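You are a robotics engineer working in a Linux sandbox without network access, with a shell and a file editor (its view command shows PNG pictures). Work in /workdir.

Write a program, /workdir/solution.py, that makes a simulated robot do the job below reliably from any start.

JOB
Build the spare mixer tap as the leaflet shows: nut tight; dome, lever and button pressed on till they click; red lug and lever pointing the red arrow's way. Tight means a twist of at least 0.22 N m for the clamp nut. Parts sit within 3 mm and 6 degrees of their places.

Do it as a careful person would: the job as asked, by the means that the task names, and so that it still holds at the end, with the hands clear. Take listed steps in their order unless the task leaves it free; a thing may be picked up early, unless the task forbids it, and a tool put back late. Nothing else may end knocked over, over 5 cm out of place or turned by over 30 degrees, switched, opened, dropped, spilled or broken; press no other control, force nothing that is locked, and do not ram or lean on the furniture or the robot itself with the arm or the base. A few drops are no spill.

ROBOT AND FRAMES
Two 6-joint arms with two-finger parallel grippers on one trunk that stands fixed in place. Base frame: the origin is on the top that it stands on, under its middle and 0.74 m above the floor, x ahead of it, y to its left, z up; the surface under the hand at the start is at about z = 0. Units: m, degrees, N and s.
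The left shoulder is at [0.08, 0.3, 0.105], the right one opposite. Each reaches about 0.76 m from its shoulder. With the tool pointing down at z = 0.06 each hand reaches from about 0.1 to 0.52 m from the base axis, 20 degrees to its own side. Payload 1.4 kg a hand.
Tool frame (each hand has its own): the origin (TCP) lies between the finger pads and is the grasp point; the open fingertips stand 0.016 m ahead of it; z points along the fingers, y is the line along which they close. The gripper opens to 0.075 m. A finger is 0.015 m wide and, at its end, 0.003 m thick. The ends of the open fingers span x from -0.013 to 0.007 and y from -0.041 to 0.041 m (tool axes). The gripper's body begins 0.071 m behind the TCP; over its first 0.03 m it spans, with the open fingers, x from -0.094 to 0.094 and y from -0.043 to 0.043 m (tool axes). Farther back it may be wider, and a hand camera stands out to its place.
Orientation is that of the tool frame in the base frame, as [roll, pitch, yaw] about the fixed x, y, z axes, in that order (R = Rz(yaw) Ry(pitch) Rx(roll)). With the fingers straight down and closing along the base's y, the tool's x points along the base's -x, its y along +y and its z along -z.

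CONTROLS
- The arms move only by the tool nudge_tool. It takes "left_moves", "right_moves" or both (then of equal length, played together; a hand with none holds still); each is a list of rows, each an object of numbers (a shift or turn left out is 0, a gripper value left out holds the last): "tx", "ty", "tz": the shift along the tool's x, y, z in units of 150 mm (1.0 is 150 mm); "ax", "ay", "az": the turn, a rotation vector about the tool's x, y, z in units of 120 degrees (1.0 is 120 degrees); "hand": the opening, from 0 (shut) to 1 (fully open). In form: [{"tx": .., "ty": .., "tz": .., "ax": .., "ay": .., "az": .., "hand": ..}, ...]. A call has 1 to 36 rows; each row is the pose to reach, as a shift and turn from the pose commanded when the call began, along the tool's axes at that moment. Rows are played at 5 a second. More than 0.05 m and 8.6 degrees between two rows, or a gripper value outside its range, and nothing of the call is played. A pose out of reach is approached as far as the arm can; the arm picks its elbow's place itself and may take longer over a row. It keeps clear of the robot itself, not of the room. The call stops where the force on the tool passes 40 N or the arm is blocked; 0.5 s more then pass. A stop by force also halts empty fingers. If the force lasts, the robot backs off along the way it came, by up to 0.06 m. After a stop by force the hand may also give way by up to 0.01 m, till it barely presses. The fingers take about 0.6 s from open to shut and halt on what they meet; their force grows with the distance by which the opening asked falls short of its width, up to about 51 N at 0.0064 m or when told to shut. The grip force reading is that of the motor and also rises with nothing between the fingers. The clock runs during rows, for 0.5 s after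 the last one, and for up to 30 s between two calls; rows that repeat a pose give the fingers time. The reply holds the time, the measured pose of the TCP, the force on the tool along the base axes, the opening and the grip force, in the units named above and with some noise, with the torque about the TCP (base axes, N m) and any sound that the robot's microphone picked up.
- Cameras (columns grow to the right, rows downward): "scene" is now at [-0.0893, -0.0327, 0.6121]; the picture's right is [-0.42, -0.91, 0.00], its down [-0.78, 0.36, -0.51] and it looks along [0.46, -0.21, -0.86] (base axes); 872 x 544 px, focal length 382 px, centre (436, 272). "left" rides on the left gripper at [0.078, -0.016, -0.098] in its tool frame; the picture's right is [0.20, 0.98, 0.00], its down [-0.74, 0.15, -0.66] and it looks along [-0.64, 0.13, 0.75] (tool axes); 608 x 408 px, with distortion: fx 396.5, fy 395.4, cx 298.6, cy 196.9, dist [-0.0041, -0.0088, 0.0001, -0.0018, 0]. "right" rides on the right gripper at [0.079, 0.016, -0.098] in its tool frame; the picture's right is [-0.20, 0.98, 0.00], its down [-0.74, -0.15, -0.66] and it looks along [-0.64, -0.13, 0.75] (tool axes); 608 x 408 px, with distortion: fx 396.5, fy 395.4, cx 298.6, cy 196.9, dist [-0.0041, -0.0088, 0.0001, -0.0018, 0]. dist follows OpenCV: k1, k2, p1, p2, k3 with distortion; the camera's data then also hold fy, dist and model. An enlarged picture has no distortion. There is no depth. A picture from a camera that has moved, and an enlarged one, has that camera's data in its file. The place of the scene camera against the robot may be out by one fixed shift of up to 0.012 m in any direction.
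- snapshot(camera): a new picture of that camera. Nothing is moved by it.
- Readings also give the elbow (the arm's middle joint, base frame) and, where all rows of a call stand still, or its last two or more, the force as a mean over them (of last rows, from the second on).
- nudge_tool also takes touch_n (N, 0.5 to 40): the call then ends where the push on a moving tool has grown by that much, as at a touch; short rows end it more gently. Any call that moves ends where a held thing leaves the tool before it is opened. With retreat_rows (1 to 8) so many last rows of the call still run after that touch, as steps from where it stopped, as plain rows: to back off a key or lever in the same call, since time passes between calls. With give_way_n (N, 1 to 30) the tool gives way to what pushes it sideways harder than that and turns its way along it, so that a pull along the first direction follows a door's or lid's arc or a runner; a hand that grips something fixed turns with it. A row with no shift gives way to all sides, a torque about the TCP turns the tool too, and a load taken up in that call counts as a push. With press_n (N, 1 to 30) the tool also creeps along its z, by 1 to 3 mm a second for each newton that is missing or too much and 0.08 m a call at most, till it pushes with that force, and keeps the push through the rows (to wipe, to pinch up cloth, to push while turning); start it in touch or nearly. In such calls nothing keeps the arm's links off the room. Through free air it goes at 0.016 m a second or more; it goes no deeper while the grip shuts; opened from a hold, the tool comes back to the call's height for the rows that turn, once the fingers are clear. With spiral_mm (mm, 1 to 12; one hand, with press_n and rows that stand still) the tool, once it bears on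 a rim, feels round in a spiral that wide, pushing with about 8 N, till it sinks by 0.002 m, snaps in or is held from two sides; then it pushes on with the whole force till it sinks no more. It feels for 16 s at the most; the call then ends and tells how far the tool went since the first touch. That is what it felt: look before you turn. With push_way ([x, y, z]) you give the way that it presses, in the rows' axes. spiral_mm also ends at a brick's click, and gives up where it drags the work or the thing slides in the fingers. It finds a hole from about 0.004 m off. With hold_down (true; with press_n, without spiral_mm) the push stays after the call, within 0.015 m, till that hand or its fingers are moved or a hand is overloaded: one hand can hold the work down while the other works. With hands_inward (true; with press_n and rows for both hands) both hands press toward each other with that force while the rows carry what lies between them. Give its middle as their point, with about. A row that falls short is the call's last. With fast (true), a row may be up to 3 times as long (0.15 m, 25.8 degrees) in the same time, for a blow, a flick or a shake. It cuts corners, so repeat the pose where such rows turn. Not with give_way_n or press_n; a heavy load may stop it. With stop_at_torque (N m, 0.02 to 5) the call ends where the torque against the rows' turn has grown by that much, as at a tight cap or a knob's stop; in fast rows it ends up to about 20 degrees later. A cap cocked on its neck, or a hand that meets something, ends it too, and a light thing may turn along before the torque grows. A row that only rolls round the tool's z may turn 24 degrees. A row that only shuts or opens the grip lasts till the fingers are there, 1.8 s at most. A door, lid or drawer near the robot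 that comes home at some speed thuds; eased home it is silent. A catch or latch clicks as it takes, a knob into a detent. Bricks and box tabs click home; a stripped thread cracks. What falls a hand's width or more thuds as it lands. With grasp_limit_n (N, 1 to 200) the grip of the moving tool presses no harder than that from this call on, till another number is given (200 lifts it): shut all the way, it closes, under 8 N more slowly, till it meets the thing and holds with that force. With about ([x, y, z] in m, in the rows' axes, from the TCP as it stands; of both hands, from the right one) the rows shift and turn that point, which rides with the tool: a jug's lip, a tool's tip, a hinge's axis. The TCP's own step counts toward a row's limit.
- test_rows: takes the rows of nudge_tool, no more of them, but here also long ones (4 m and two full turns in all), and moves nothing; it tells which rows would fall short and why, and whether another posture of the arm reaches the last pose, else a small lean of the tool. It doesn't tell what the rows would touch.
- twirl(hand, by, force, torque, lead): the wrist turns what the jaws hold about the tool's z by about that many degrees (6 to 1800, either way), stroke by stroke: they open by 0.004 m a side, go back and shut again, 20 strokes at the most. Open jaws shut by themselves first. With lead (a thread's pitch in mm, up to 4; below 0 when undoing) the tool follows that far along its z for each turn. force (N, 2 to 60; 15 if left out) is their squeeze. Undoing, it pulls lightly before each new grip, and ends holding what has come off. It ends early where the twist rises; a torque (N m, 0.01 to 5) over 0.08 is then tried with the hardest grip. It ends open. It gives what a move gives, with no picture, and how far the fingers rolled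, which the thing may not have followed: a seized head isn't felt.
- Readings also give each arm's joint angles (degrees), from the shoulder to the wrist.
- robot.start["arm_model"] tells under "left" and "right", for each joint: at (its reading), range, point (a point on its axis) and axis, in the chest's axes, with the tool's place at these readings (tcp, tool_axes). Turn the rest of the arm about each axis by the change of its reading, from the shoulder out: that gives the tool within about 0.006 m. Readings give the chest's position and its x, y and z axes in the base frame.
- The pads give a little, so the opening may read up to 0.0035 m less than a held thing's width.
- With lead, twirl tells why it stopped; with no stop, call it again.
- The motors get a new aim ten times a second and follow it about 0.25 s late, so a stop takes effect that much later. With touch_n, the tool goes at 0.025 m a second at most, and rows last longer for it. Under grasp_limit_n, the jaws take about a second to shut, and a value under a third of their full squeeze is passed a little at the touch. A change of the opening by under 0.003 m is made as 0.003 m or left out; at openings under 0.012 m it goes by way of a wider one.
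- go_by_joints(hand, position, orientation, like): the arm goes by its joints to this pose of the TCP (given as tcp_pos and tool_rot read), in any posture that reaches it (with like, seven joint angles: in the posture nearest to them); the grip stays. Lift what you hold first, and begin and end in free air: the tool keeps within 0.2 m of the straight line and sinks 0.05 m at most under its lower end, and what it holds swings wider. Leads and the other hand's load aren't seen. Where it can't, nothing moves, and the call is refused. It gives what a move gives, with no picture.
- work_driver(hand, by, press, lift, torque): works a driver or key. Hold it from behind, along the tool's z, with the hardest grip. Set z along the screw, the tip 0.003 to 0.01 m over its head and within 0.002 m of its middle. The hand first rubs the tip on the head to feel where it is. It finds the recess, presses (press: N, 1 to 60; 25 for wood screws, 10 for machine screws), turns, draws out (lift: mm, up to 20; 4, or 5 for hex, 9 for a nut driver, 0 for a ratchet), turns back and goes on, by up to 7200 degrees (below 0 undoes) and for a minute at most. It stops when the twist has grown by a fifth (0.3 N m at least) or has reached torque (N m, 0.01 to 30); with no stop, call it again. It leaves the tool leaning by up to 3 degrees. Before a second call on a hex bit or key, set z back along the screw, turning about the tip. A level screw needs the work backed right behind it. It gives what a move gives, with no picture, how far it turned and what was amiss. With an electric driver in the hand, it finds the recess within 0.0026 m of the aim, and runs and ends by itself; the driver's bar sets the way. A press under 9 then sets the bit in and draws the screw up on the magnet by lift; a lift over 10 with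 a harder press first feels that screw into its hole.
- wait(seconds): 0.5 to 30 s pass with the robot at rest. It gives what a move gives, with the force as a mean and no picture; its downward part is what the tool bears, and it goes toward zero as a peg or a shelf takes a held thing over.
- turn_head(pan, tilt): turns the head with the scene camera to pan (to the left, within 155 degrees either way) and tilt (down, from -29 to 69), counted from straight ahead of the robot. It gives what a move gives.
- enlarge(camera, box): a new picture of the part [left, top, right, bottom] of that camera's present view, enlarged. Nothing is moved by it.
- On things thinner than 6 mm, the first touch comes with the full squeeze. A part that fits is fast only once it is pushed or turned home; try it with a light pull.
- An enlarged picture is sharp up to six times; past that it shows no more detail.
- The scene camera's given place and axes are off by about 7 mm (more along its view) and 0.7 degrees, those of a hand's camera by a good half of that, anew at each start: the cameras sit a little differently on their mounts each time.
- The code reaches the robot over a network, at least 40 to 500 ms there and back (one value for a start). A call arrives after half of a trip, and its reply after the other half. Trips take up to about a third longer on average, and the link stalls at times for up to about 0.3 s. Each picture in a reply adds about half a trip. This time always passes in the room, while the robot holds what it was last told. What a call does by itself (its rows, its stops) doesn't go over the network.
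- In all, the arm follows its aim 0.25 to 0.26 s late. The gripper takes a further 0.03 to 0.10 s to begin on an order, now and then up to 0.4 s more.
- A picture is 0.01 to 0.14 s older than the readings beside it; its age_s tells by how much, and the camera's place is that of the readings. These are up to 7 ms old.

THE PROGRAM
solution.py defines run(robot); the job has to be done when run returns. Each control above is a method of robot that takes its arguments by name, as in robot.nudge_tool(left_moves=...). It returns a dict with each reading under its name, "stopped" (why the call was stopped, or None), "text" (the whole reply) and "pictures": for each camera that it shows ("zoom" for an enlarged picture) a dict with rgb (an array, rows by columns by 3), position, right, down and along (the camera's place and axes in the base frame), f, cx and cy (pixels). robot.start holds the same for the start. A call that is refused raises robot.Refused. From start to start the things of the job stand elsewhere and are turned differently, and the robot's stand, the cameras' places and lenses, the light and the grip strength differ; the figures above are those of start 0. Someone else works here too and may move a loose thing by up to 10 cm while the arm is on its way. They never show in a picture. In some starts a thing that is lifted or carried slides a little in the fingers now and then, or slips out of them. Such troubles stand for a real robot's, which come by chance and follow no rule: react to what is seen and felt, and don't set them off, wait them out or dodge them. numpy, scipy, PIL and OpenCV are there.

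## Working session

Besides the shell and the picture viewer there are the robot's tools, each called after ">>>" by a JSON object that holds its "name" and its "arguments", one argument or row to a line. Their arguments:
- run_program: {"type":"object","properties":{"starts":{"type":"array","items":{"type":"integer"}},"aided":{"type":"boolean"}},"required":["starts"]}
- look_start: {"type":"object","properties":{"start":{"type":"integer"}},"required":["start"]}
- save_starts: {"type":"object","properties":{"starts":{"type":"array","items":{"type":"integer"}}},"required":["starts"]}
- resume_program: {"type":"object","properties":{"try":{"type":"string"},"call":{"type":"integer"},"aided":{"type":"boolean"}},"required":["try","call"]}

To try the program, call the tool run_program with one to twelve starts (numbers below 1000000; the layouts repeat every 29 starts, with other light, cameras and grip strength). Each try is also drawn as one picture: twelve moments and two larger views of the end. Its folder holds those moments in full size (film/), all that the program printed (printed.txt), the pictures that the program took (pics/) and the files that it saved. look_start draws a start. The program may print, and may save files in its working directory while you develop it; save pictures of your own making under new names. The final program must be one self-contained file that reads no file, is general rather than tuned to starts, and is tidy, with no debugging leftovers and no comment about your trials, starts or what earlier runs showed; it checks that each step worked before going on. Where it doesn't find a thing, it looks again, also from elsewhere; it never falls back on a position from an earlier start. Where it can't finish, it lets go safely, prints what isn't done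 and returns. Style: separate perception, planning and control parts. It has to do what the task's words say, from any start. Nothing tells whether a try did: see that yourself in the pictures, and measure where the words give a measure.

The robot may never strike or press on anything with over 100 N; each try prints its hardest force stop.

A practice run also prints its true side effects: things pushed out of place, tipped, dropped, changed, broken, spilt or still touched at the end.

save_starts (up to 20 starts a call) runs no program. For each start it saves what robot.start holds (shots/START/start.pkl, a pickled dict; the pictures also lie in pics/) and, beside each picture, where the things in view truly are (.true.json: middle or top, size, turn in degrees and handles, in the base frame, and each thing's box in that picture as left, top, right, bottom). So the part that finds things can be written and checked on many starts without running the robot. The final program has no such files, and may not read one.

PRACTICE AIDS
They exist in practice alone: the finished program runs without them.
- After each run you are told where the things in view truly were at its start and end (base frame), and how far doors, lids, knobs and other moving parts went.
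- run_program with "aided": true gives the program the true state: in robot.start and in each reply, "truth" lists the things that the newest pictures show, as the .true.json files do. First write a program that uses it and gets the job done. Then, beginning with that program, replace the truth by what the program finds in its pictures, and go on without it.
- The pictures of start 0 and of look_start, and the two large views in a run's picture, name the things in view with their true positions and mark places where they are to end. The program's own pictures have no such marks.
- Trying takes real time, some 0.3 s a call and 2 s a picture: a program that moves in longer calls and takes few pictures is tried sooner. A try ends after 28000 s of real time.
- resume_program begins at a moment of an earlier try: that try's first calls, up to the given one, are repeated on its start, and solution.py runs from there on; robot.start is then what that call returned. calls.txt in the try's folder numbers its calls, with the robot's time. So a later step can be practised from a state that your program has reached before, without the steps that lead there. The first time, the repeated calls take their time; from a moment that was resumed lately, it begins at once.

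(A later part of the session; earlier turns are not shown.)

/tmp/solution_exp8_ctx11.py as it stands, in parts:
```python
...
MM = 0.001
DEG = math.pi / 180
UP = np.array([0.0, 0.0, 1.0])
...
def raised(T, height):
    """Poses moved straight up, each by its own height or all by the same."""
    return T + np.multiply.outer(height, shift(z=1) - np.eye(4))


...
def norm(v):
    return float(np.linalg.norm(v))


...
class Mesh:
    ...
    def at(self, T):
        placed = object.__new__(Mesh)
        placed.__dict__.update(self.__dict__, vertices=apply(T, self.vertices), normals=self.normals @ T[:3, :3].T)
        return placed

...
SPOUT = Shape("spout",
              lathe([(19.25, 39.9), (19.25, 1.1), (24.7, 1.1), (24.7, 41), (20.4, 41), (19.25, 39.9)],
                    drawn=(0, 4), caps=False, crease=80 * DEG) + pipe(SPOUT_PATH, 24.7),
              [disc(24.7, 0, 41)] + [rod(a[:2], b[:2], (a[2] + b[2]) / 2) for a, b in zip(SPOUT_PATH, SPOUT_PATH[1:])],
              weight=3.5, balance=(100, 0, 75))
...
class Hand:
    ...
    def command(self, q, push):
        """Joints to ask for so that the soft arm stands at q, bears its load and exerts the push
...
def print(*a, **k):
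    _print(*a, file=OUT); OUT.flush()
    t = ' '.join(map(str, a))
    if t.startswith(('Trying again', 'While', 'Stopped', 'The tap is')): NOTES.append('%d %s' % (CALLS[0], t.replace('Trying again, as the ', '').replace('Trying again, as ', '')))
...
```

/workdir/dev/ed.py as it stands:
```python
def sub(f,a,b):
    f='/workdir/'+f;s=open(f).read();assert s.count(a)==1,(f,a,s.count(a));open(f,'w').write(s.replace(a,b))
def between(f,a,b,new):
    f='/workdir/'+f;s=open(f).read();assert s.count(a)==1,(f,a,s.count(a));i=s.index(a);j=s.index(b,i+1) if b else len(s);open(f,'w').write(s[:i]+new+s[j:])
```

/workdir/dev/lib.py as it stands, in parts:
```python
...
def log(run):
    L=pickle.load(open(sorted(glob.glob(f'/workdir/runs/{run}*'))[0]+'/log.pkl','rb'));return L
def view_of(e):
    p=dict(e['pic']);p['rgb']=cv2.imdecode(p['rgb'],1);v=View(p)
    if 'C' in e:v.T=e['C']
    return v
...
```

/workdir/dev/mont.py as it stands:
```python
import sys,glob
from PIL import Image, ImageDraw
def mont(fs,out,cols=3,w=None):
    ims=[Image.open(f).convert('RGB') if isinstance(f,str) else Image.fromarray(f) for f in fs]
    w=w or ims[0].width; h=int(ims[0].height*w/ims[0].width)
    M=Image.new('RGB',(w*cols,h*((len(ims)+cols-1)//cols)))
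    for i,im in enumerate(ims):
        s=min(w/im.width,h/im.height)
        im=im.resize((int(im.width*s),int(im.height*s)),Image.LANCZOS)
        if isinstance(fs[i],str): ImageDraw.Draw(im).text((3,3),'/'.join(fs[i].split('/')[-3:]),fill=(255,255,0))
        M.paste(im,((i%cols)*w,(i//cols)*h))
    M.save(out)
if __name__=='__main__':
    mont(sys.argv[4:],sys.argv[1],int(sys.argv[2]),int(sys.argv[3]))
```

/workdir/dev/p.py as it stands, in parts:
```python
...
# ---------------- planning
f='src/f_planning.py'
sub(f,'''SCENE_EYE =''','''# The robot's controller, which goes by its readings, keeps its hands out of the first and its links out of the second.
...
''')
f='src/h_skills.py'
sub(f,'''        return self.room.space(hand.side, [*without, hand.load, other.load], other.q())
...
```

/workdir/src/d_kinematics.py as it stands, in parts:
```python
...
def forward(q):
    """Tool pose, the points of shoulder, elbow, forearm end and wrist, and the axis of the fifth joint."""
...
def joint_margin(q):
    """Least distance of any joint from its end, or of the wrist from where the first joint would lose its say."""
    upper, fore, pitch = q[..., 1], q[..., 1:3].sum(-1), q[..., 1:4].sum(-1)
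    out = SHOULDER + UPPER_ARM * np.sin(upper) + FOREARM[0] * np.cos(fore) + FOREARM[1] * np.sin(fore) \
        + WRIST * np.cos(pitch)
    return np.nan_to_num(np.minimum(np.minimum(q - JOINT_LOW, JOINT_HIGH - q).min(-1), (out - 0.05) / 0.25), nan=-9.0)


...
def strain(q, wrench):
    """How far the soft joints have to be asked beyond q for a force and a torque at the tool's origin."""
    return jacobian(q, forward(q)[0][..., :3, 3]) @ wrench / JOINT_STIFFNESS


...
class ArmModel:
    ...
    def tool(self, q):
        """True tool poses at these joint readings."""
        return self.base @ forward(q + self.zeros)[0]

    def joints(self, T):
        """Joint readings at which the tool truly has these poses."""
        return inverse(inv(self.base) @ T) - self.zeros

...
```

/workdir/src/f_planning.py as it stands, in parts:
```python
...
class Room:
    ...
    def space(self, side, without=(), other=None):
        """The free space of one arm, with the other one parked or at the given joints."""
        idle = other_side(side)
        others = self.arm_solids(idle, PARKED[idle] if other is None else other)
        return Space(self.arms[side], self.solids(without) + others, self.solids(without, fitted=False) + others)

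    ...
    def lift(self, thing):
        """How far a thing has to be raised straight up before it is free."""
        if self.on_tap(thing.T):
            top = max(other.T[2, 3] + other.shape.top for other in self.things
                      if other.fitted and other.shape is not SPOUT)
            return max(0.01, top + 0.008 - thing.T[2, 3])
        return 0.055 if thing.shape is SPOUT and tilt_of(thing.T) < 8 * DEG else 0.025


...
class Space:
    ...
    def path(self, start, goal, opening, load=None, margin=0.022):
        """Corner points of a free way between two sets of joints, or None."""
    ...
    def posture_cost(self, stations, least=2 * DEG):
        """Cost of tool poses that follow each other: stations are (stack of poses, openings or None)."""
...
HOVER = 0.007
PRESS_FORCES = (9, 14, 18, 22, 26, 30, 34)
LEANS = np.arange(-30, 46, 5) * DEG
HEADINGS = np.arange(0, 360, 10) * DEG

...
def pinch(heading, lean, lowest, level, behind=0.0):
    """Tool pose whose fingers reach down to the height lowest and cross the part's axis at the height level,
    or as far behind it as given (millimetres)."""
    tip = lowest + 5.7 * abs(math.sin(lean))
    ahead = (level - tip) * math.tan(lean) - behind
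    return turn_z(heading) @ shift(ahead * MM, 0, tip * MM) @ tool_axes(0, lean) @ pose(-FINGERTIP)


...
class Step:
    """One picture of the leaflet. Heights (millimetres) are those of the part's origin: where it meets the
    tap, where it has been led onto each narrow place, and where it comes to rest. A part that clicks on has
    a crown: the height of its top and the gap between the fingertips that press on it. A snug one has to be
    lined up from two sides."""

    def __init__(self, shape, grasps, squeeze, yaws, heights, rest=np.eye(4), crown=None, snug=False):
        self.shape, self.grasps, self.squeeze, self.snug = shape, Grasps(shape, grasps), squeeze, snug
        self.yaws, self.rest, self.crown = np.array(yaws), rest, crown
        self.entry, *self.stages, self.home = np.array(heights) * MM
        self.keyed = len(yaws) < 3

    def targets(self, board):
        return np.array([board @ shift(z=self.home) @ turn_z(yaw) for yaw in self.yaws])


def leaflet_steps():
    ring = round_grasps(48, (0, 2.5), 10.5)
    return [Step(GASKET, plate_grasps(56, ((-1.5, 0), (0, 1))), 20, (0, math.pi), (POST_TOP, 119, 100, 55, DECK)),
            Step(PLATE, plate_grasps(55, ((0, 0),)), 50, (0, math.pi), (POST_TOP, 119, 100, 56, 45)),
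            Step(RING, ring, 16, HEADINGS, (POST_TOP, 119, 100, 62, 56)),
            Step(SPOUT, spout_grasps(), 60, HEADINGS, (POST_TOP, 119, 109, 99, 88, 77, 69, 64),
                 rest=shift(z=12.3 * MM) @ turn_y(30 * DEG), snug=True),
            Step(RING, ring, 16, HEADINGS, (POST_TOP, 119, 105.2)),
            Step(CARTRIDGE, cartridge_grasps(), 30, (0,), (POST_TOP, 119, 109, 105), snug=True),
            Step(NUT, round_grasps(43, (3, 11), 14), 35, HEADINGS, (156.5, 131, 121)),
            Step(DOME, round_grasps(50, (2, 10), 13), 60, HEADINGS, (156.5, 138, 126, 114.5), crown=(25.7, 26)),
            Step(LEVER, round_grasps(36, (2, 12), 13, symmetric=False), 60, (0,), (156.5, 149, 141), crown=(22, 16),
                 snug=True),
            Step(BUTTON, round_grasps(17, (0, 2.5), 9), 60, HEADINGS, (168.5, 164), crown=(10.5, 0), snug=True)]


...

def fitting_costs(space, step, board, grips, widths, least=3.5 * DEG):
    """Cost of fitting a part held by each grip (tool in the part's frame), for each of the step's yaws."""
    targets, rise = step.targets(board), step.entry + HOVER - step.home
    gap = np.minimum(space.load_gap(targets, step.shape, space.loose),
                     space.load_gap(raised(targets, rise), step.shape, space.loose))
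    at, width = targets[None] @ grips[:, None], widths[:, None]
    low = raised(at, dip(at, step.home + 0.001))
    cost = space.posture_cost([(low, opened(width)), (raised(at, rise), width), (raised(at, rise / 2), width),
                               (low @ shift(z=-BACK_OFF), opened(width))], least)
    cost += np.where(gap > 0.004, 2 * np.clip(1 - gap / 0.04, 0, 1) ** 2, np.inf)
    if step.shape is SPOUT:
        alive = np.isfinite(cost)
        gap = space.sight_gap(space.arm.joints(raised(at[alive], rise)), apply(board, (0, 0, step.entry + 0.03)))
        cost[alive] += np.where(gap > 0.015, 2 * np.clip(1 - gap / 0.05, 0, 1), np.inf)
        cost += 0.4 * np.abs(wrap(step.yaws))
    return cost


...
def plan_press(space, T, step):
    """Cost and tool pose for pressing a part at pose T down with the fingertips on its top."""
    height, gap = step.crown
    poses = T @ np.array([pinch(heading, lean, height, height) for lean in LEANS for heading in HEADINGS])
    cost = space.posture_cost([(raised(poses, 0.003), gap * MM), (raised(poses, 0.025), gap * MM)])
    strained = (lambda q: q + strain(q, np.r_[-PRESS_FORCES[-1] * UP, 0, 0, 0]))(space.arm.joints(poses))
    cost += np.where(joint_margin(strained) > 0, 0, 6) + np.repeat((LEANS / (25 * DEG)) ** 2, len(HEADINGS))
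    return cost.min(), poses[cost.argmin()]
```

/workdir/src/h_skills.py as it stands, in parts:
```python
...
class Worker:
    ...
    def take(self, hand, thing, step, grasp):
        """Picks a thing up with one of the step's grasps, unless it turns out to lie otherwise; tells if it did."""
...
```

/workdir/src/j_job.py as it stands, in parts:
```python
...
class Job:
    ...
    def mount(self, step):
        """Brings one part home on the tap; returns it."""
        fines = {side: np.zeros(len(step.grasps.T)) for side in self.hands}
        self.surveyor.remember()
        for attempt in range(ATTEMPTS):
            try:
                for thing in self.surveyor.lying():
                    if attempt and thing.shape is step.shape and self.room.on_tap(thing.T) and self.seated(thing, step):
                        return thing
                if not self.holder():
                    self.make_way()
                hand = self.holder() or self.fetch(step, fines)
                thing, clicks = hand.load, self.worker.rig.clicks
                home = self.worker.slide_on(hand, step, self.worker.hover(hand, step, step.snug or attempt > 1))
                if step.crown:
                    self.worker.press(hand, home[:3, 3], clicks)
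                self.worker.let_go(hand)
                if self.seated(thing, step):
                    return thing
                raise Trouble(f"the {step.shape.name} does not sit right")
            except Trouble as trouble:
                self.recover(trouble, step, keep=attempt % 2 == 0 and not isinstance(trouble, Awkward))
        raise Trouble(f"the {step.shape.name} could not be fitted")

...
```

```bash
cd /workdir; cat > /tmp/e.py <<'EOF'
import sys;sys.path.insert(0,'dev')
from ed import *
f='src/f_planning.py'
sub(f,'return 0.055 if thing.shape is SPOUT','return 0.08 if thing.shape is SPOUT')
sub(f,'''PRESS_FORCES = (9, 14, 18, 22, 26, 30, 34)
''','''PRESS_FORCES = (9, 14, 18, 22, 26, 30, 34)
MOST_LAG = 0.11
''')
sub(f,'''    a crown: the height of its top and the gap between the fingertips that press on it. A snug one has to be
    lined up from two sides."""''','''    a crown: the height of its top, the gap between the fingertips that press on it and the force that it may take.
    A snug one has to be lined up from two sides."""''')
sub(f,'crown=(25.7, 26))','crown=(25.7, 26, 24))')
sub(f,'crown=(22, 16),','crown=(22, 16, 24),')
sub(f,'crown=(10.5, 0), snug','crown=(10.5, 0, 18), snug')
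sub(f,'''def fitting_costs(''','''def lag_of(q, asked):
    """How far the tool stands from where it is asked to be; at more than MOST_LAG the robot takes it for blocked."""
    return np.linalg.norm(forward(asked)[0][..., :3, 3] - forward(q)[0][..., :3, 3], axis=-1)


def pressing_costs(space, T, force):
    """Cost of pressing down at these tool poses, for which the soft arm has to be asked far beyond them."""
    q = space.arm.joints(T)
    asked = q + strain(q, np.r_[-force * UP, 0, 0, 0])
    return np.nan_to_num(np.clip((lag_of(q, asked) - MOST_LAG) / 0.01 + 1, 0, 5)) + 3 * (joint_margin(asked) < 0)


def fitting_costs(''')
sub(f,'''    if step.shape is SPOUT:
        alive = np.isfinite(cost)
        gap = space.sight''','''    if step.crown:
        cost += pressing_costs(space, at, step.crown[2])
    if step.shape is SPOUT:
        alive = np.isfinite(cost)
        gap = space.sight''')
between(f,'    height, gap = step.crown\n','    return cost.min(), poses[cost.argmin()]','''    height, gap, force = step.crown
    poses = T @ np.array([pinch(heading, lean, height, height) for lean in LEANS for heading in HEADINGS])
    cost = space.posture_cost([(raised(poses, 0.003), gap * MM), (raised(poses, 0.025), gap * MM)])
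    cost += pressing_costs(space, poses, force + 8) + np.repeat((LEANS / (25 * DEG)) ** 2, len(HEADINGS))
''')
f='src/h_skills.py'
sub(f,'''            if self.rig.clicks > clicks or hand.tool()[2, 3] < at[2, 3] - 0.011 \\
                    or joint_margin(hand.command(hand.goal, push)) < -1.5 * DEG:
''','''            asked = hand.command(hand.goal, push)
            if self.rig.clicks > clicks or hand.tool()[2, 3] < at[2, 3] - 0.011 \\
                    or joint_margin(asked) < -1.5 * DEG or lag_of(hand.goal, asked) > MOST_LAG:
''')
EOF
python /tmp/e.py; cd dev;  (python plan1.py $(seq 0 14) > /tmp/a.txt &  python plan1.py $(seq 15 28) > /tmp/b.txt; wait); cat /tmp/a.txt /tmp/b.txt | sed -e 's/gask.*spou/spou/' -e 's/bear.*dome/dome/' | cut -c1-220
```

```text
[254, 126, 612, 679, 612, 638, 684, 648, 316, 612] 0.7169034481048584
0 spou:R10/1.0[-130 r-30] dome:R15/0.1 leve:R20/0.3 butt:R20/2.4 13s
1 spou:R37/3.8[-100 r0] dome:L15/0.1 leve:L20/0.3 butt:L20/0.4 6s
2 spou:L24/1.7[-70 r-30] dome:L35/0.7 leve:L30/0.7 butt:L20/0.4 9s
3 spou:R15/1.7[-60 r0] dome:L25/0.3 leve:R-5/3.0>L25/0.4 butt:L20/0.4 8s
4 spou:R0/1.1[110 l17 r-30] dome:R35/4.0 leve:L20/0.2 butt:R35/0.9 10s
5 spou:R38/1.3[-170 r-54 r0] dome:L30/0.9 leve:L20/0.2 butt:L20/0.5 8s
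6 spou:R21/1.3[60 r0] dome:R15/0.1 leve:R15/2.5>R15/0.3 butt:R20/0.4 8s
7 spou:R15/1.6[-50 r30] dome:L10/0.4 leve:R30/2.0 butt:R30/0.6 7s
8 spou:R38/0.8[-90 r8 l30] dome:R25/0.3 leve:R20/0.5 butt:L25/0.5 8s
9 spou:R38/0.2[-10 r0] dome:R15/0.1 leve:R15/2.6>R20/0.3 butt:R20/0.4 5s
10 spou:R15/0.6[-80 r0] dome:R25/0.3 leve:R25/0.3 butt:L20/0.4 6s
11 spou:R30/0.2[0] dome:R15/0.1 leve:R-25/2.4 butt:R20/0.4 5s
12 spou:R6/2.9[170 l23 l0] bear:L-15/1.7 cart:R15/1.4 clam:R15/0.0(110,130) - leve:R20/0.5 butt:R45/1.7 6s
13 spou:R22/4.4>L-5/1.1[100 l23 r0] dome:L25/0.4 leve:L15/0.5 butt:R35/4.1>L35/1.1 8s
14 spou:R30/0.3[-10 l0] dome:L15/0.1 leve:L20/2.9>L20/0.2 butt:L20/0.5 5s
[254, 126, 612, 679, 612, 638, 684, 648, 316, 612] 0.7012364864349365
15 spou:R10/0.9[-120 r0] dome:R20/0.1 leve:R20/0.4 butt:L25/0.5 7s
16 spou:L-1/0.6[-70 r0] dome:L15/0.1 leve:R20/2.8>L20/0.2 butt:R35/1.1 10s
17 spou:R10/1.5[70 r0] dome:R15/0.1 leve:R20/0.4 butt:L35/1.1 7s
18 spou:R38/1.3[-160 r-46 r0] dome:L45/2.6 leve:L20/0.2 butt:R40/2.9 8s
19 spou:R10/1.0[-90 r-8 r0] dome:L30/0.6 leve:R-10/4.4>L25/0.3 butt:R25/0.7 9s
20 spou:R30/0.6[60 l-30] dome:R20/0.1 leve:R25/0.3 butt:L20/0.4 12s
21 spou:R1/1.1[40 r0] dome:R20/0.1 leve:R-25/3.1 butt:R45/1.7 8s
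22 spou:R52/4.2[0] dome:R20/0.2 leve:R20/0.2 butt:L25/0.5 5s
23 spou:R38/1.1[-140 r-8 r0] dome:L15/0.1 leve:R25/2.2 butt:R30/0.6 7s
24 spou:R-3/2.6[-30 l0] dome:L15/0.1 leve:L35/1.0 butt:L20/0.5 6s
25 spou:R38/0.9[-110 r-24 l0] dome:R10/0.2 leve:R20/0.2 butt:R20/0.4 5s
26 spou:R15/1.1[-70 r0] dome:R20/0.2 - butt:R25/0.5 7s
27 spou:R17/1.3[-140 r-16 r0] dome:R15/3.2>L30/0.5 leve:L25/0.3 butt:L35/1.0 6s
28 spou:R38/1.2[-150 r-16 r0] dome:R25/1.0 leve:R10/2.5>L20/0.2 butt:L25/0.5 7s
```

```bash
cd /workdir; grep -v "travel miss\|stops so far" runs/022_start58/out.txt | awk '/slipped/{p=1} p' | cut -c1-150 | head -60; grep -c . runs/022_start58/out.txt; grep "Trying\|Stopped" runs/022_start58/out.txt | cut -c1-120
```

```text
Trying again, as the bearing ring slipped out of the fingers.
   [216 377s] fingers miss [-0.01 -0.49 -0.09  0.    0.    0.  ] F [-0.6 -0.7  0.2] M [ 0.02 -0.02  0.02] op 23.0 0.1
[220 384s] front board 0.94 394 [ 322.98 -180.99   -0.03] -178 0 [ 0.02  0.02 -0.03  0.01 -0.01  0.  ]
   forget bearing ring [ 332.47 -208.67  188.11]
[228 392s] ontap bearing ring 0.37 98 [ -0.01  -0.09 108.22   0.07  -0.05 123.88]
   truth bearing ring [0.33, -0.249, 0.06] -54.0 0 [0.056, 0.064]
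   truth bearing ring [0.318, -0.182, 0.06] 75.0 1 [0.056, 0.064]
[229 392s] front bearing ring 0.13 51 [ 335.22 -211.39  194.99] -54 13 [ 2.75 -2.73  6.88 -0.11 -0.12  0.  ]
[231 392s] front bearing ring 0.00 0 [ 564. -274.    0.] 0 0 [0. 0. 0. 0. 0. 0.]
[232 392s] front bearing ring 0.00 0 [540. -40.   0.] 0 0 [0. 0. 0. 0. 0. 0.]
[233 392s] front bearing ring 0.00 0 [612.  56.   0.] 0 0 [0. 0. 0. 0. 0. 0.]
[234 392s] front bearing ring 0.13 35 [ 260.2  -167.6    43.23] -0 0 [ 2.44 -0.89  2.33  0.01 -0.1  -0.  ]
[235 392s] front bearing ring 0.00 0 [588.  80.   0.] 0 0 [0. 0. 0. 0. 0. 0.]
== survey [235 392s] lack ['bearing ring'] 269 24
== survey [286 549s] lack ['bearing ring'] 65 10
== spout yaw -29.999999999999996
[287 549s] ontap spout 0.88 217 [ -0.02  -0.14  65.3    0.16   2.07 -30.83]
   truth swivel spout [0.242, -0.141, 0.125] -118.0 2 [0.058, 0.191]
Trying again, as the bearing ring was not found.
[289 549s] front board 0.95 397 [ 322.96 -180.99   -0.01] -178 0 [ 0.    0.02 -0.01  0.01 -0.    0.  ]
[297 558s] ontap bearing ring 0.36 96 [ -0.02  -0.09 108.31  -0.13  -0.01 123.88]
   truth bearing ring [0.33, -0.249, 0.06] -54.0 0 [0.056, 0.064]
   truth bearing ring [0.318, -0.182, 0.06] 75.0 1 [0.056, 0.064]
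[298 558s] front bearing ring 0.12 48 [ 338.41 -213.12  191.87] -54 13 [ 5.94 -4.45  3.75 -0.09  0.03 -0.  ]
[300 558s] front bearing ring 0.47 26 [482.08  80.27  -1.2 ] -0 0 [-0.92 -2.73 -1.2   0.04 -0.01 -0.  ]
[301 558s] front bearing ring 0.13 34 [317.85 -53.78  45.13] -0 0 [ 4.2  -4.51  4.23 -0.11 -0.13 -0.  ]
[302 558s] front bearing ring 0.00 0 [504.  80.   0.] 0 0 [0. 0. 0. 0. 0. 0.]
[303 558s] front bearing ring 0.00 0 [351. -85.   0.] 0 0 [0. 0. 0. 0. 0. 0.]
[304 558s] front bearing ring 0.11 33 [279.71 -54.46  35.06] 0 0 [-8.78 -2.39 -5.84 -0.06  0.01  0.  ]
== survey [304 558s] lack ['bearing ring'] 272 25
== survey [355 706s] lack ['bearing ring'] 97 17
== spout yaw -29.999999999999996
[356 706s] ontap spout 0.85 211 [  0.01  -0.19  65.4    0.19   2.1  -30.78]
   truth swivel spout [0.242, -0.141, 0.125] -118.0 2 [0.058, 0.191]
Trying again, as the bearing ring was not found.
[358 706s] front board 0.94 392 [ 322.95 -180.92    0.07] -178 0 [-0.01  0.09  0.07  0.02 -0.    0.  ]
[366 716s] ontap bearing ring 0.36 97 [ -0.02  -0.08 108.48   0.1    0.1  123.88]
   truth bearing ring [0.33, -0.249, 0.06] -54.0 0 [0.056, 0.064]
   truth bearing ring [0.318, -0.182, 0.06] 75.0 1 [0.056, 0.064]
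[367 716s] front bearing ring 0.14 57 [ 335.99 -211.71  194.7 ] -54 13 [ 3.53 -3.04  6.59 -0.12 -0.09  0.  ]
[369 716s] front bearing ring 0.41 52 [475.88  79.31   1.73] -0 0 [ 1.88  2.31  1.73 -0.01  0.01 -0.  ]
[370 716s] front bearing ring 0.00 0 [561. -64.   0.] 0 0 [0. 0. 0. 0. 0. 0.]
[371 716s] front bearing ring 0.00 0 [534. -46.   0.] 0 0 [0. 0. 0. 0. 0. 0.]
[372 716s] front bearing ring 0.00 0 [510.  80.   0.] 0 0 [0. 0. 0. 0. 0. 0.]
[373 716s] front bearing ring 0.89 39 [ 327.56 -284.2    45.16] 0 0 [ 5.5  -0.07  4.26  0.05 -0.07  0.  ]
== survey [373 716s] lack ['bearing ring'] 269 22
[383 747s] front bearing ring 0.12 44 [ 658.17 -711.23   -0.87] 0 0 [-10.83  -5.23  -0.87   0.05  -0.22   0.  ]
[384 747s] front bearing ring 0.08 29 [ 669.49 -640.15   -5.26] -0 0 [-5.51 -3.15 -5.26  0.06 -0.08 -0.  ]
== survey [424 854s] lack ['bearing ring'] 82 12
== spout yaw -29.999999999999996
[425 854s] ontap spout 0.89 224 [  0.13  -0.24  65.79   0.2    2.23 -30.83]
   truth swivel spout [0.242, -0.141, 0.125] -118.0 2 [0.058, 0.191]
Trying again, as the bearing ring was not found.
[427 854s] front board 0.93 388 [ 322.94 -180.97    0.02] -178 0 [-0.02  0.05  0.02  0.02 -0.    0.01]
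[435 865s] ontap bearing ring 0.32 85 [ -0.01  -0.1  108.2    0.05  -0.07 123.88]
   truth bearing ring [0.33, -0.249, 0.06] -54.0 0 [0.056, 0.064]
   truth bearing ring [0.318, -0.182, 0.06] 75.0 1 [0.056, 0.064]
[436 865s] front bearing ring 0.13 52 [ 335.71 -211.63  194.75] -54 13 [ 3.24 -2.96  6.63  0.06 -0.    0.  ]
[438 865s] front bearing ring 0.00 0 [534. -46.   0.] 0 0 [0. 0. 0. 0. 0. 0.]
[439 865s] front bearing ring 0.07 19 [285.38 -51.76  35.8 ] -0 0 [-5.92  0.32 -5.1   0.1   0.06 -0.  ]
480
Trying again, as the bearing ring slipped out of the fingers.
Trying again, as the bearing ring was not found.
Trying again, as the bearing ring was not found.
Trying again, as the bearing ring was not found.
Trying again, as the bearing ring was not found.
Trying again, as the bearing ring is not where it was.
Trying again, as the bearing ring cannot be taken where it lies.
Trying again, as the bearing ring cannot be taken where it lies.
Trying again, as the bearing ring cannot be taken where it lies.
Trying again, as the bearing ring cannot be taken where it lies.
Trying again, as the bearing ring cannot be taken where it lies.
Trying again, as the bearing ring cannot be taken where it lies.
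Stopped, as the bearing ring could not be fitted. Not done: bearing ring, cartridge, clamp nut, dome, lever, button.
```

```bash
cd /workdir/dev; python - <<'EOF'
from lib import *
L={e['n']:e for e in log('022_start58')}
a=view_of(L[230]).rgb[120:330,330:660];b=view_of(L[228]).rgb;c=view_of(L[373]).rgb
n=[k for k,e in L.items() if e.get('side') in('left','right') and k>440]
print(n[:30])
mont([cv2.resize(a,None,fx=3,fy=3,interpolation=cv2.INTER_CUBIC),b,c],'/tmp/m.png',3,520)
EOF
grep -v "travel miss\|stops so far" ../runs/022_start58/out.txt | awk '/not where it was/{p=1} {a[NR]=$0} p&&!q{for(i=NR-9;i<NR;i++)print a[i];q=1} p' | cut -c1-150 | head -22
```

```text
[444, 446, 449, 452, 454, 457, 458, 459, 461, 464, 466, 468, 470, 472, 474, 476, 479, 483, 485, 487, 489, 491, 513]
[508 1015s] front bearing ring 0.00 0 [519. -94.   0.] 0 0 [0. 0. 0. 0. 0. 0.]
[509 1015s] front bearing ring 0.15 38 [319.27 -54.25  39.84] 0 0 [ 0.03 -4.96 -1.06 -0.09  0.15  0.  ]
[510 1015s] front bearing ring 0.59 44 [314.33 -81.24  40.3 ] -0 0 [-2.12 -1.2  -0.6   0.06  0.06 -0.  ]
== survey [510 1015s] lack [] 269 24
== spout yaw -29.999999999999996
[511 1015s] ontap spout 0.86 213 [  0.14  -0.22  65.74   0.2    2.18 -30.83]
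   truth swivel spout [0.242, -0.141, 0.125] -118.0 2 [0.058, 0.191]
== [511 1015s] bearing ring [299.98 -74.16  60.53] right 0.1 366 None
[513 1027s] front bearing ring 0.13 29 [308.27 -84.14  59.84] 7 11 [ 8.29 -9.98 -0.69 -1.06 -0.25 -0.  ]
Trying again, as the bearing ring is not where it was.
[517 1033s] front board 0.93 388 [ 322.96 -180.95   -0.1 ] -178 0 [ 0.    0.06 -0.1   0.01 -0.03  0.  ]
   forget bearing ring [299.98 -74.16  60.53]
[525 1042s] ontap bearing ring 0.35 94 [  -0.01   -0.04  108.37   -0.24   -0.35 -175.57]
   truth bearing ring [0.33, -0.249, 0.06] -54.0 0 [0.056, 0.064]
   truth bearing ring [0.318, -0.182, 0.06] 75.0 1 [0.056, 0.064]
[526 1042s] front bearing ring 0.23 91 [301.05 -75.04  60.03] 7 12 [ 1.08 -0.88 -0.49 -0.05 -0.03 -0.  ]
[528 1042s] front bearing ring 0.31 38 [ 465.5  -129.46    1.81] 0 0 [ 3.5   0.54  1.81  0.02 -0.03  0.  ]
== survey [528 1042s] lack [] 272 25
== spout yaw -29.999999999999996
[529 1042s] ontap spout 0.88 218 [  0.14  -0.22  65.71   0.18   2.21 -30.85]
   truth swivel spout [0.242, -0.141, 0.125] -118.0 2 [0.058, 0.191]
== [529 1042s] bearing ring [ 437.22 -129.44   15.9 ] left inf 0 None
```

View /tmp/m.png

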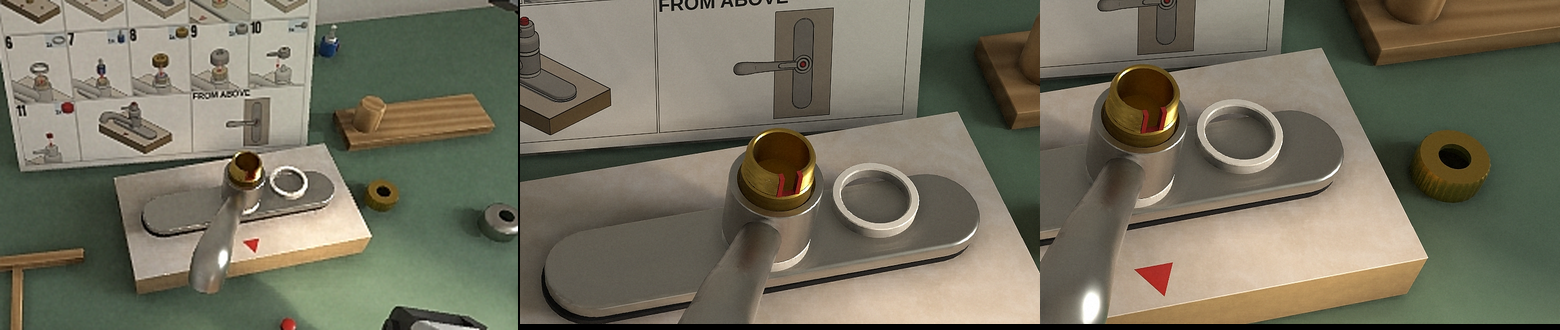

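```bash
cd /workdir; cat src/e_locating.py | sed -n 1,75p; sed -n 1,184p src/c_vision.py; cat dev/common.py
```

```text
# ======================================================================================
# PERCEPTION: exact poses of the fingers, the tap and the parts in a hand camera's view
# ======================================================================================

POST_MARK = shift(z=0.08)


def best_of(fits):
    return max(fits, key=lambda fit: fit.count * fit.support)


def find_mount(told, views):
    """Pose of a hand's camera in its tool frame, from (view, opening) pairs that show the fingers."""
    fingers = [(view, fingers_at(opening)) for view, opening in views]

    def scene(count):
        return lambda x: [(view, mesh, inv(moved(told, x))) for view, mesh in fingers[:count]]

    spread = [0.004] * 3 + [0.006] * 3
    rough = best_of(Fit(scene(1), spread, start=[0, 0, depth, 0, 0, 0]).slide(24).settle(12)
                    for depth in (-0.004, 0, 0.004))
    fine = Fit(scene(len(fingers)), spread, start=rough.x).settle(8)
    return moved(told, fine.x) if fine.support > 0.3 else told


def sight_board(view, board, blockers, rough):
    """The board's pose in the camera's frame and the fit, where the camera's own pose is in doubt."""
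    guess = inv(view.T) @ board.T

    def scene(x):
        return [(view, BOARD.mesh, twist(x) @ guess)]

    spread = [0.008] * 3 + [0.04] * 3
    fit = best_of(Fit(scene, spread, blockers, start=[0, 0, 0, 0, 0, roll]).slide(95 if rough else 30).settle(10)
                  for roll in ((-0.08, -0.04, 0, 0.04, 0.08) if rough else (-0.02, 0.02)))
    return twist(fit.x) @ guess, fit


def locate(view, mesh, T, spread, blockers, reach, turns_=(0,)):
    """Pose of a thing that lies within about reach of T, and the fit; turns_ are yaws to start from."""
    back = inv(view.T)
    pixels = reach * view.focal[0] / norm(T[:3, 3] - view.T[:3, 3])

    def scene(x):
        return [(view, mesh, back @ moved(T, x))]

    fit = best_of(Fit(scene, spread, blockers, start=[0, 0, 0, 0, 0, yaw]).slide(pixels).settle(max(6, pixels / 4))
                  for yaw in turns_)
    return moved(T, fit.x), fit


def surroundings(T, shape, reach):
    """Points that span the part of a thing near its axis, and some room round it."""
    near = shape.skin[np.linalg.norm(shape.skin[:, :2], axis=1) < 0.075]
    return (apply(T, near)[:, None] + np.vstack([np.eye(3), -np.eye(3)]) * reach).reshape(-1, 3)


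class Sight:
    """A view of a hand: the tool's pose in the camera's frame, and what may hide the part in its fingers."""

    def __init__(self, view, tool, opening, blockers=()):
        self.view, self.tool, self.blockers = view, tool, [(fingers_at(opening), tool), *blockers]


def slid(held, x):
    """The pose in the tool's frame of a part that has moved between the pads."""
    pivot = pose(FINGERTIP * 0.6)
    return pivot @ twist(x) @ inv(pivot) @ held


def locate_held(sight, shape, held, reach):
    """Pose in the tool's frame of a part between the fingers, and the fit."""
    pixels = reach * sight.view.focal[0] / norm(sight.tool[:3, 3])


# ======================================================================================
# PERCEPTION: pictures, and fitting the outline of a known shape to their edges
# ======================================================================================

class View:
    """A picture with its lens; T is the camera's pose in the base frame as far as it is known, and fingers are
    the (mesh, pose in the camera's frame) of those that stand before a hand's camera."""

    def __init__(self, picture):
        self.rgb = np.ascontiguousarray(picture["rgb"][:, :, :3]).astype(np.uint8)
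        self.height, self.width = self.rgb.shape[:2]
        self.focal = np.array([picture["f"], picture.get("fy", picture["f"])], float)
        self.centre = np.array([picture["cx"], picture["cy"]], float) - 0.5
        self.dist = np.array(picture.get("dist", np.zeros(5)), float)
        u, _, vt = np.linalg.svd(np.array([picture["right"], picture["down"], picture["along"]], float).T)
        self.T = self.told = pose(picture["position"], u @ vt)
        self.fingers, self._slopes = [], None

    def pixels(self, points):
        """Pixels of points given in the camera's frame."""
        xy = points[..., :2] / np.maximum(points[..., 2:], 1e-3)
        if self.dist.any():
            k1, k2, p1, p2, k3 = self.dist
            x, y = xy[..., 0], xy[..., 1]
            r2 = np.minimum(x * x + y * y, 1.5)
            gain = 1 + r2 * (k1 + r2 * (k2 + r2 * k3))
            xy = np.stack([x * gain + 2 * p1 * x * y + p2 * (r2 + 2 * x * x),
                           y * gain + 2 * p2 * x * y + p1 * (r2 + 2 * y * y)], -1)
        return xy * self.focal + self.centre

    def project(self, points):
        return self.pixels(apply(inv(self.T), points))

    def inside(self, uv, border=3):
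        return ((uv >= border) & (uv <= (self.width - 1 - border, self.height - 1 - border))).all(-1)

    def on_plane(self, uv, height):
        """Base-frame points at that height which show at these pixels."""
        xy = (np.asarray(uv, float) - self.centre) / self.focal
        rays = np.concatenate([xy, np.ones_like(xy[..., :1])], -1) @ self.T[:3, :3].T
        return self.T[:3, 3] + rays * (height - self.T[2, 3]) / np.minimum(rays[..., 2:], -1e-3)

    def slopes(self):
        """Colour gradients along x and y, and the size of the grain in them."""
        if self._slopes is None:
            smooth = cv2.GaussianBlur(np.sqrt(self.rgb.astype(np.float32) + 12) * 20, (0, 0), 0.9)
            gx, gy = (cv2.Scharr(smooth, -1, dx, 1 - dx, scale=1 / 32) for dx in (1, 0))
            grain = max(0.25, float(np.median(np.linalg.norm(gx[::5, ::5], axis=2))))
            self._slopes = gx, gy, grain
        return self._slopes

    def edges_across(self, uv, normals, reach):
        """For each point the offsets and strengths (0 to 1) of the edges along its normal."""
        gx, gy, grain = self.slopes()
        steps = np.arange(-reach - 1, reach + 2, dtype=np.float32)
        where = (uv[:, None] + normals[:, None] * steps[:, None]).astype(np.float32)
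        sx, sy = (cv2.remap(g, where, None, cv2.INTER_LINEAR) for g in (gx, gy))
        nx, ny = normals[:, 0, None, None], normals[:, 1, None, None]
        across = np.linalg.norm(sx * nx + sy * ny, axis=2)
        along = np.linalg.norm(sx * ny - sy * nx, axis=2)[:, 1:-1]
        before, here, after = across[:, :-2], across[:, 1:-1], across[:, 2:]
        peak = (here >= before) & (here > after)
        offsets = steps[1:-1] + np.where(peak, 0.5 * (before - after) / np.minimum(before - 2 * here + after, -1e-6), 0)
        clear = np.maximum(here - 1.5 * along - grain, 0)
        return offsets, peak * clear / (clear + 4 * grain)


class Trace:
    """Points on the visible outline of a mesh at pose T (camera frame), evenly spaced in the picture."""

    def __init__(self, view, mesh, T, blockers=(), count=260):
        eye = inv(T)[:3, 3]
        pairs = mesh.outline(eye)
        ends = apply(T, mesh.vertices[pairs])
        ahead = (ends[:, :, 2] > 0.02).any(1)
        pairs, ends = pairs[ahead], ends[ahead]
        depth = np.maximum(ends[:, :, 2].mean(1), 0.05)
        span = np.linalg.norm(np.cross(ends[:, 1] - ends[:, 0], unit(ends.mean(1))), axis=1) / depth * view.focal[0]
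        total = np.r_[0, np.cumsum(span)]
        spacing = min(max(total[-1] / (1.6 * count), 1.5), 9.0)
        marks = np.arange(spacing / 2, total[-1], spacing)
        k = np.searchsorted(total, marks) - 1
        self.pairs, self.share = pairs[k], ((marks - total[k]) / span[k])[:, None]
        points = apply(T, self.points(mesh))
        keep = view.inside(view.pixels(points)) & (points[:, 2] > 0.02)
        for other, where in ((mesh, T), *blockers):
            back = inv(where)
            if keep.any():
                keep[keep] = ~other.hides(back[:3, 3], apply(back, points[keep]))
        self.pairs, self.share, points = self.pairs[keep], self.share[keep], points[keep]
        self.uv = view.pixels(points)
        run = unit(mesh.vertices[self.pairs[:, 1]] - mesh.vertices[self.pairs[:, 0]]) @ T[:3, :3].T
        tangents = unit(view.pixels(points + 1e-4 * run) - self.uv)
        self.normals = np.c_[-tangents[:, 1], tangents[:, 0]]
        self.spacing = spacing

    def points(self, mesh):
        return mesh.vertices[self.pairs[:, 0]] * (1 - self.share) + mesh.vertices[self.pairs[:, 1]] * self.share


class Fit:
    """Adjusts parameters until the outlines of meshes lie on the edges in pictures.

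    scene(x) gives (view, mesh, pose in the camera's frame) for each thing to be matched; spread is how far
    each parameter is expected to lie from zero; blockers are (mesh, pose) that only hide things, by view if
    there are several.
    """

    def __init__(self, scene, spread, blockers=(), start=None):
        self.scene, self.spread, self.blockers = scene, np.array(spread, float), blockers
        self.x = np.zeros(len(spread)) if start is None else np.array(start, float)
        self.information = np.diag(self.spread ** -2)
        self.support, self.supports, self.count = 0.0, [], 0

    def _linearise(self):
        things = self.scene(self.x)
        traces = [Trace(view, mesh, T, self.blockers[view] if isinstance(self.blockers, dict) else self.blockers)
                  for view, mesh, T in things]
        columns = []
        for step in np.eye(len(self.x)) * 1e-5:
            columns.append(np.vstack([view.pixels(apply(T, trace.points(mesh))) - trace.uv
                                      for (view, mesh, T), trace in zip(self.scene(self.x + step), traces)]) / 1e-5)
        return things, traces, np.stack(columns, -1)

    def slide(self, reach):
        """Finds the shift in the (one) picture that best lays the outlines on its edges, and takes it up."""
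        things, traces, motion = self._linearise()
        if len(motion) < 12:
            return self
        gx, gy, grain = things[0][0].slopes()
        scale = max(1, int(reach / 22))
        size = np.sqrt((gx ** 2 + gy ** 2).sum(2))
        weight = 1 / (size + 5 * grain) ** 2
        field = np.dstack([((gx ** 2 - gy ** 2).sum(2)) * weight, 2 * (gx * gy).sum(2) * weight])
        field = cv2.GaussianBlur(field, (0, 0), 0.8 + 0.7 * scale)[::scale, ::scale]
        r = int(reach / scale) + 1
        field = np.pad(field, ((r, r + 1), (r, r + 1), (0, 0)))
        uv = np.round(np.vstack([t.uv for t in traces]) / scale).astype(int)
        nx, ny = np.vstack([t.normals for t in traces]).T
        score = np.zeros((2 * r + 1, 2 * r + 1), np.float32)
        for (u, v), way in zip(uv, np.c_[nx * nx - ny * ny, 2 * nx * ny].astype(np.float32)):
            score += field[v:v + 2 * r + 1, u:u + 2 * r + 1] @ way
        rows, cols = np.mgrid[-r:r + 1, -r:r + 1]
        best = np.unravel_index(np.argmax(score * (1 - 0.15 * (rows ** 2 + cols ** 2) / r ** 2)), score.shape)
        J = motion.reshape(-1, len(self.x))
        wanted = np.tile([cols[best] * scale, rows[best] * scale], len(uv))
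        self.x += np.linalg.solve(J.T @ J / len(J) + np.diag(self.spread ** -2), J.T @ wanted / len(J))
        return self

    def settle(self, reach=6.0, finest=0.7):
        """Draws the outlines onto the nearest edges, first loosely and then tightly."""
        prior = np.diag(self.spread ** -2)
        width = reach / 2
        while True:
            things, traces, motion = self._linearise()
            if len(motion) < 12:
                self.support, self.supports, self.count = 0.0, [0.0] * len(things), 0
                return self
            J = np.einsum("nk,nkp->np", np.vstack([t.normals for t in traces]), motion)
            found = [view.edges_across(t.uv, t.normals, int(3 * width + 2)) for (view, _, _), t in zip(things, traces)
                     if len(t.uv)]
            offsets, strength = (np.vstack(f) for f in zip(*found))
            step = np.zeros(len(self.x))
            for sigma in np.maximum(width * np.array([1, 1, 0.85, 0.7, 0.6, 0.5]), finest):
                miss = offsets - (J @ step)[:, None]
                odds = strength * np.exp(-0.5 * (miss / sigma) ** 2)
                trust = odds / (odds.sum(1, keepdims=True) + 0.12)
                weight = trust.sum(1) / (sigma ** 2 * 12)
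                self.information = J.T @ (J * weight[:, None]) + prior
                pull = J.T @ ((trust * miss).sum(1) / (sigma ** 2 * 12)) - prior @ (self.x + step)
                step += np.linalg.solve(self.information, pull)
            self.x += step
            if width <= 1.5 * finest:
                break
            width *= 0.55
        miss = np.abs(offsets - (J @ step)[:, None])
        hit = ((miss < 1.8 * finest) & (strength > 0.2)).any(1)
        parts = np.split(hit, np.cumsum([len(t.uv) for t in traces])[:-1])
        self.support, self.count = float(hit.mean()), int(hit.sum())
        self.supports = [float(p.mean()) if len(p) else 0.0 for p in parts]
        self.traces, self.hits = traces, parts
        return self
```

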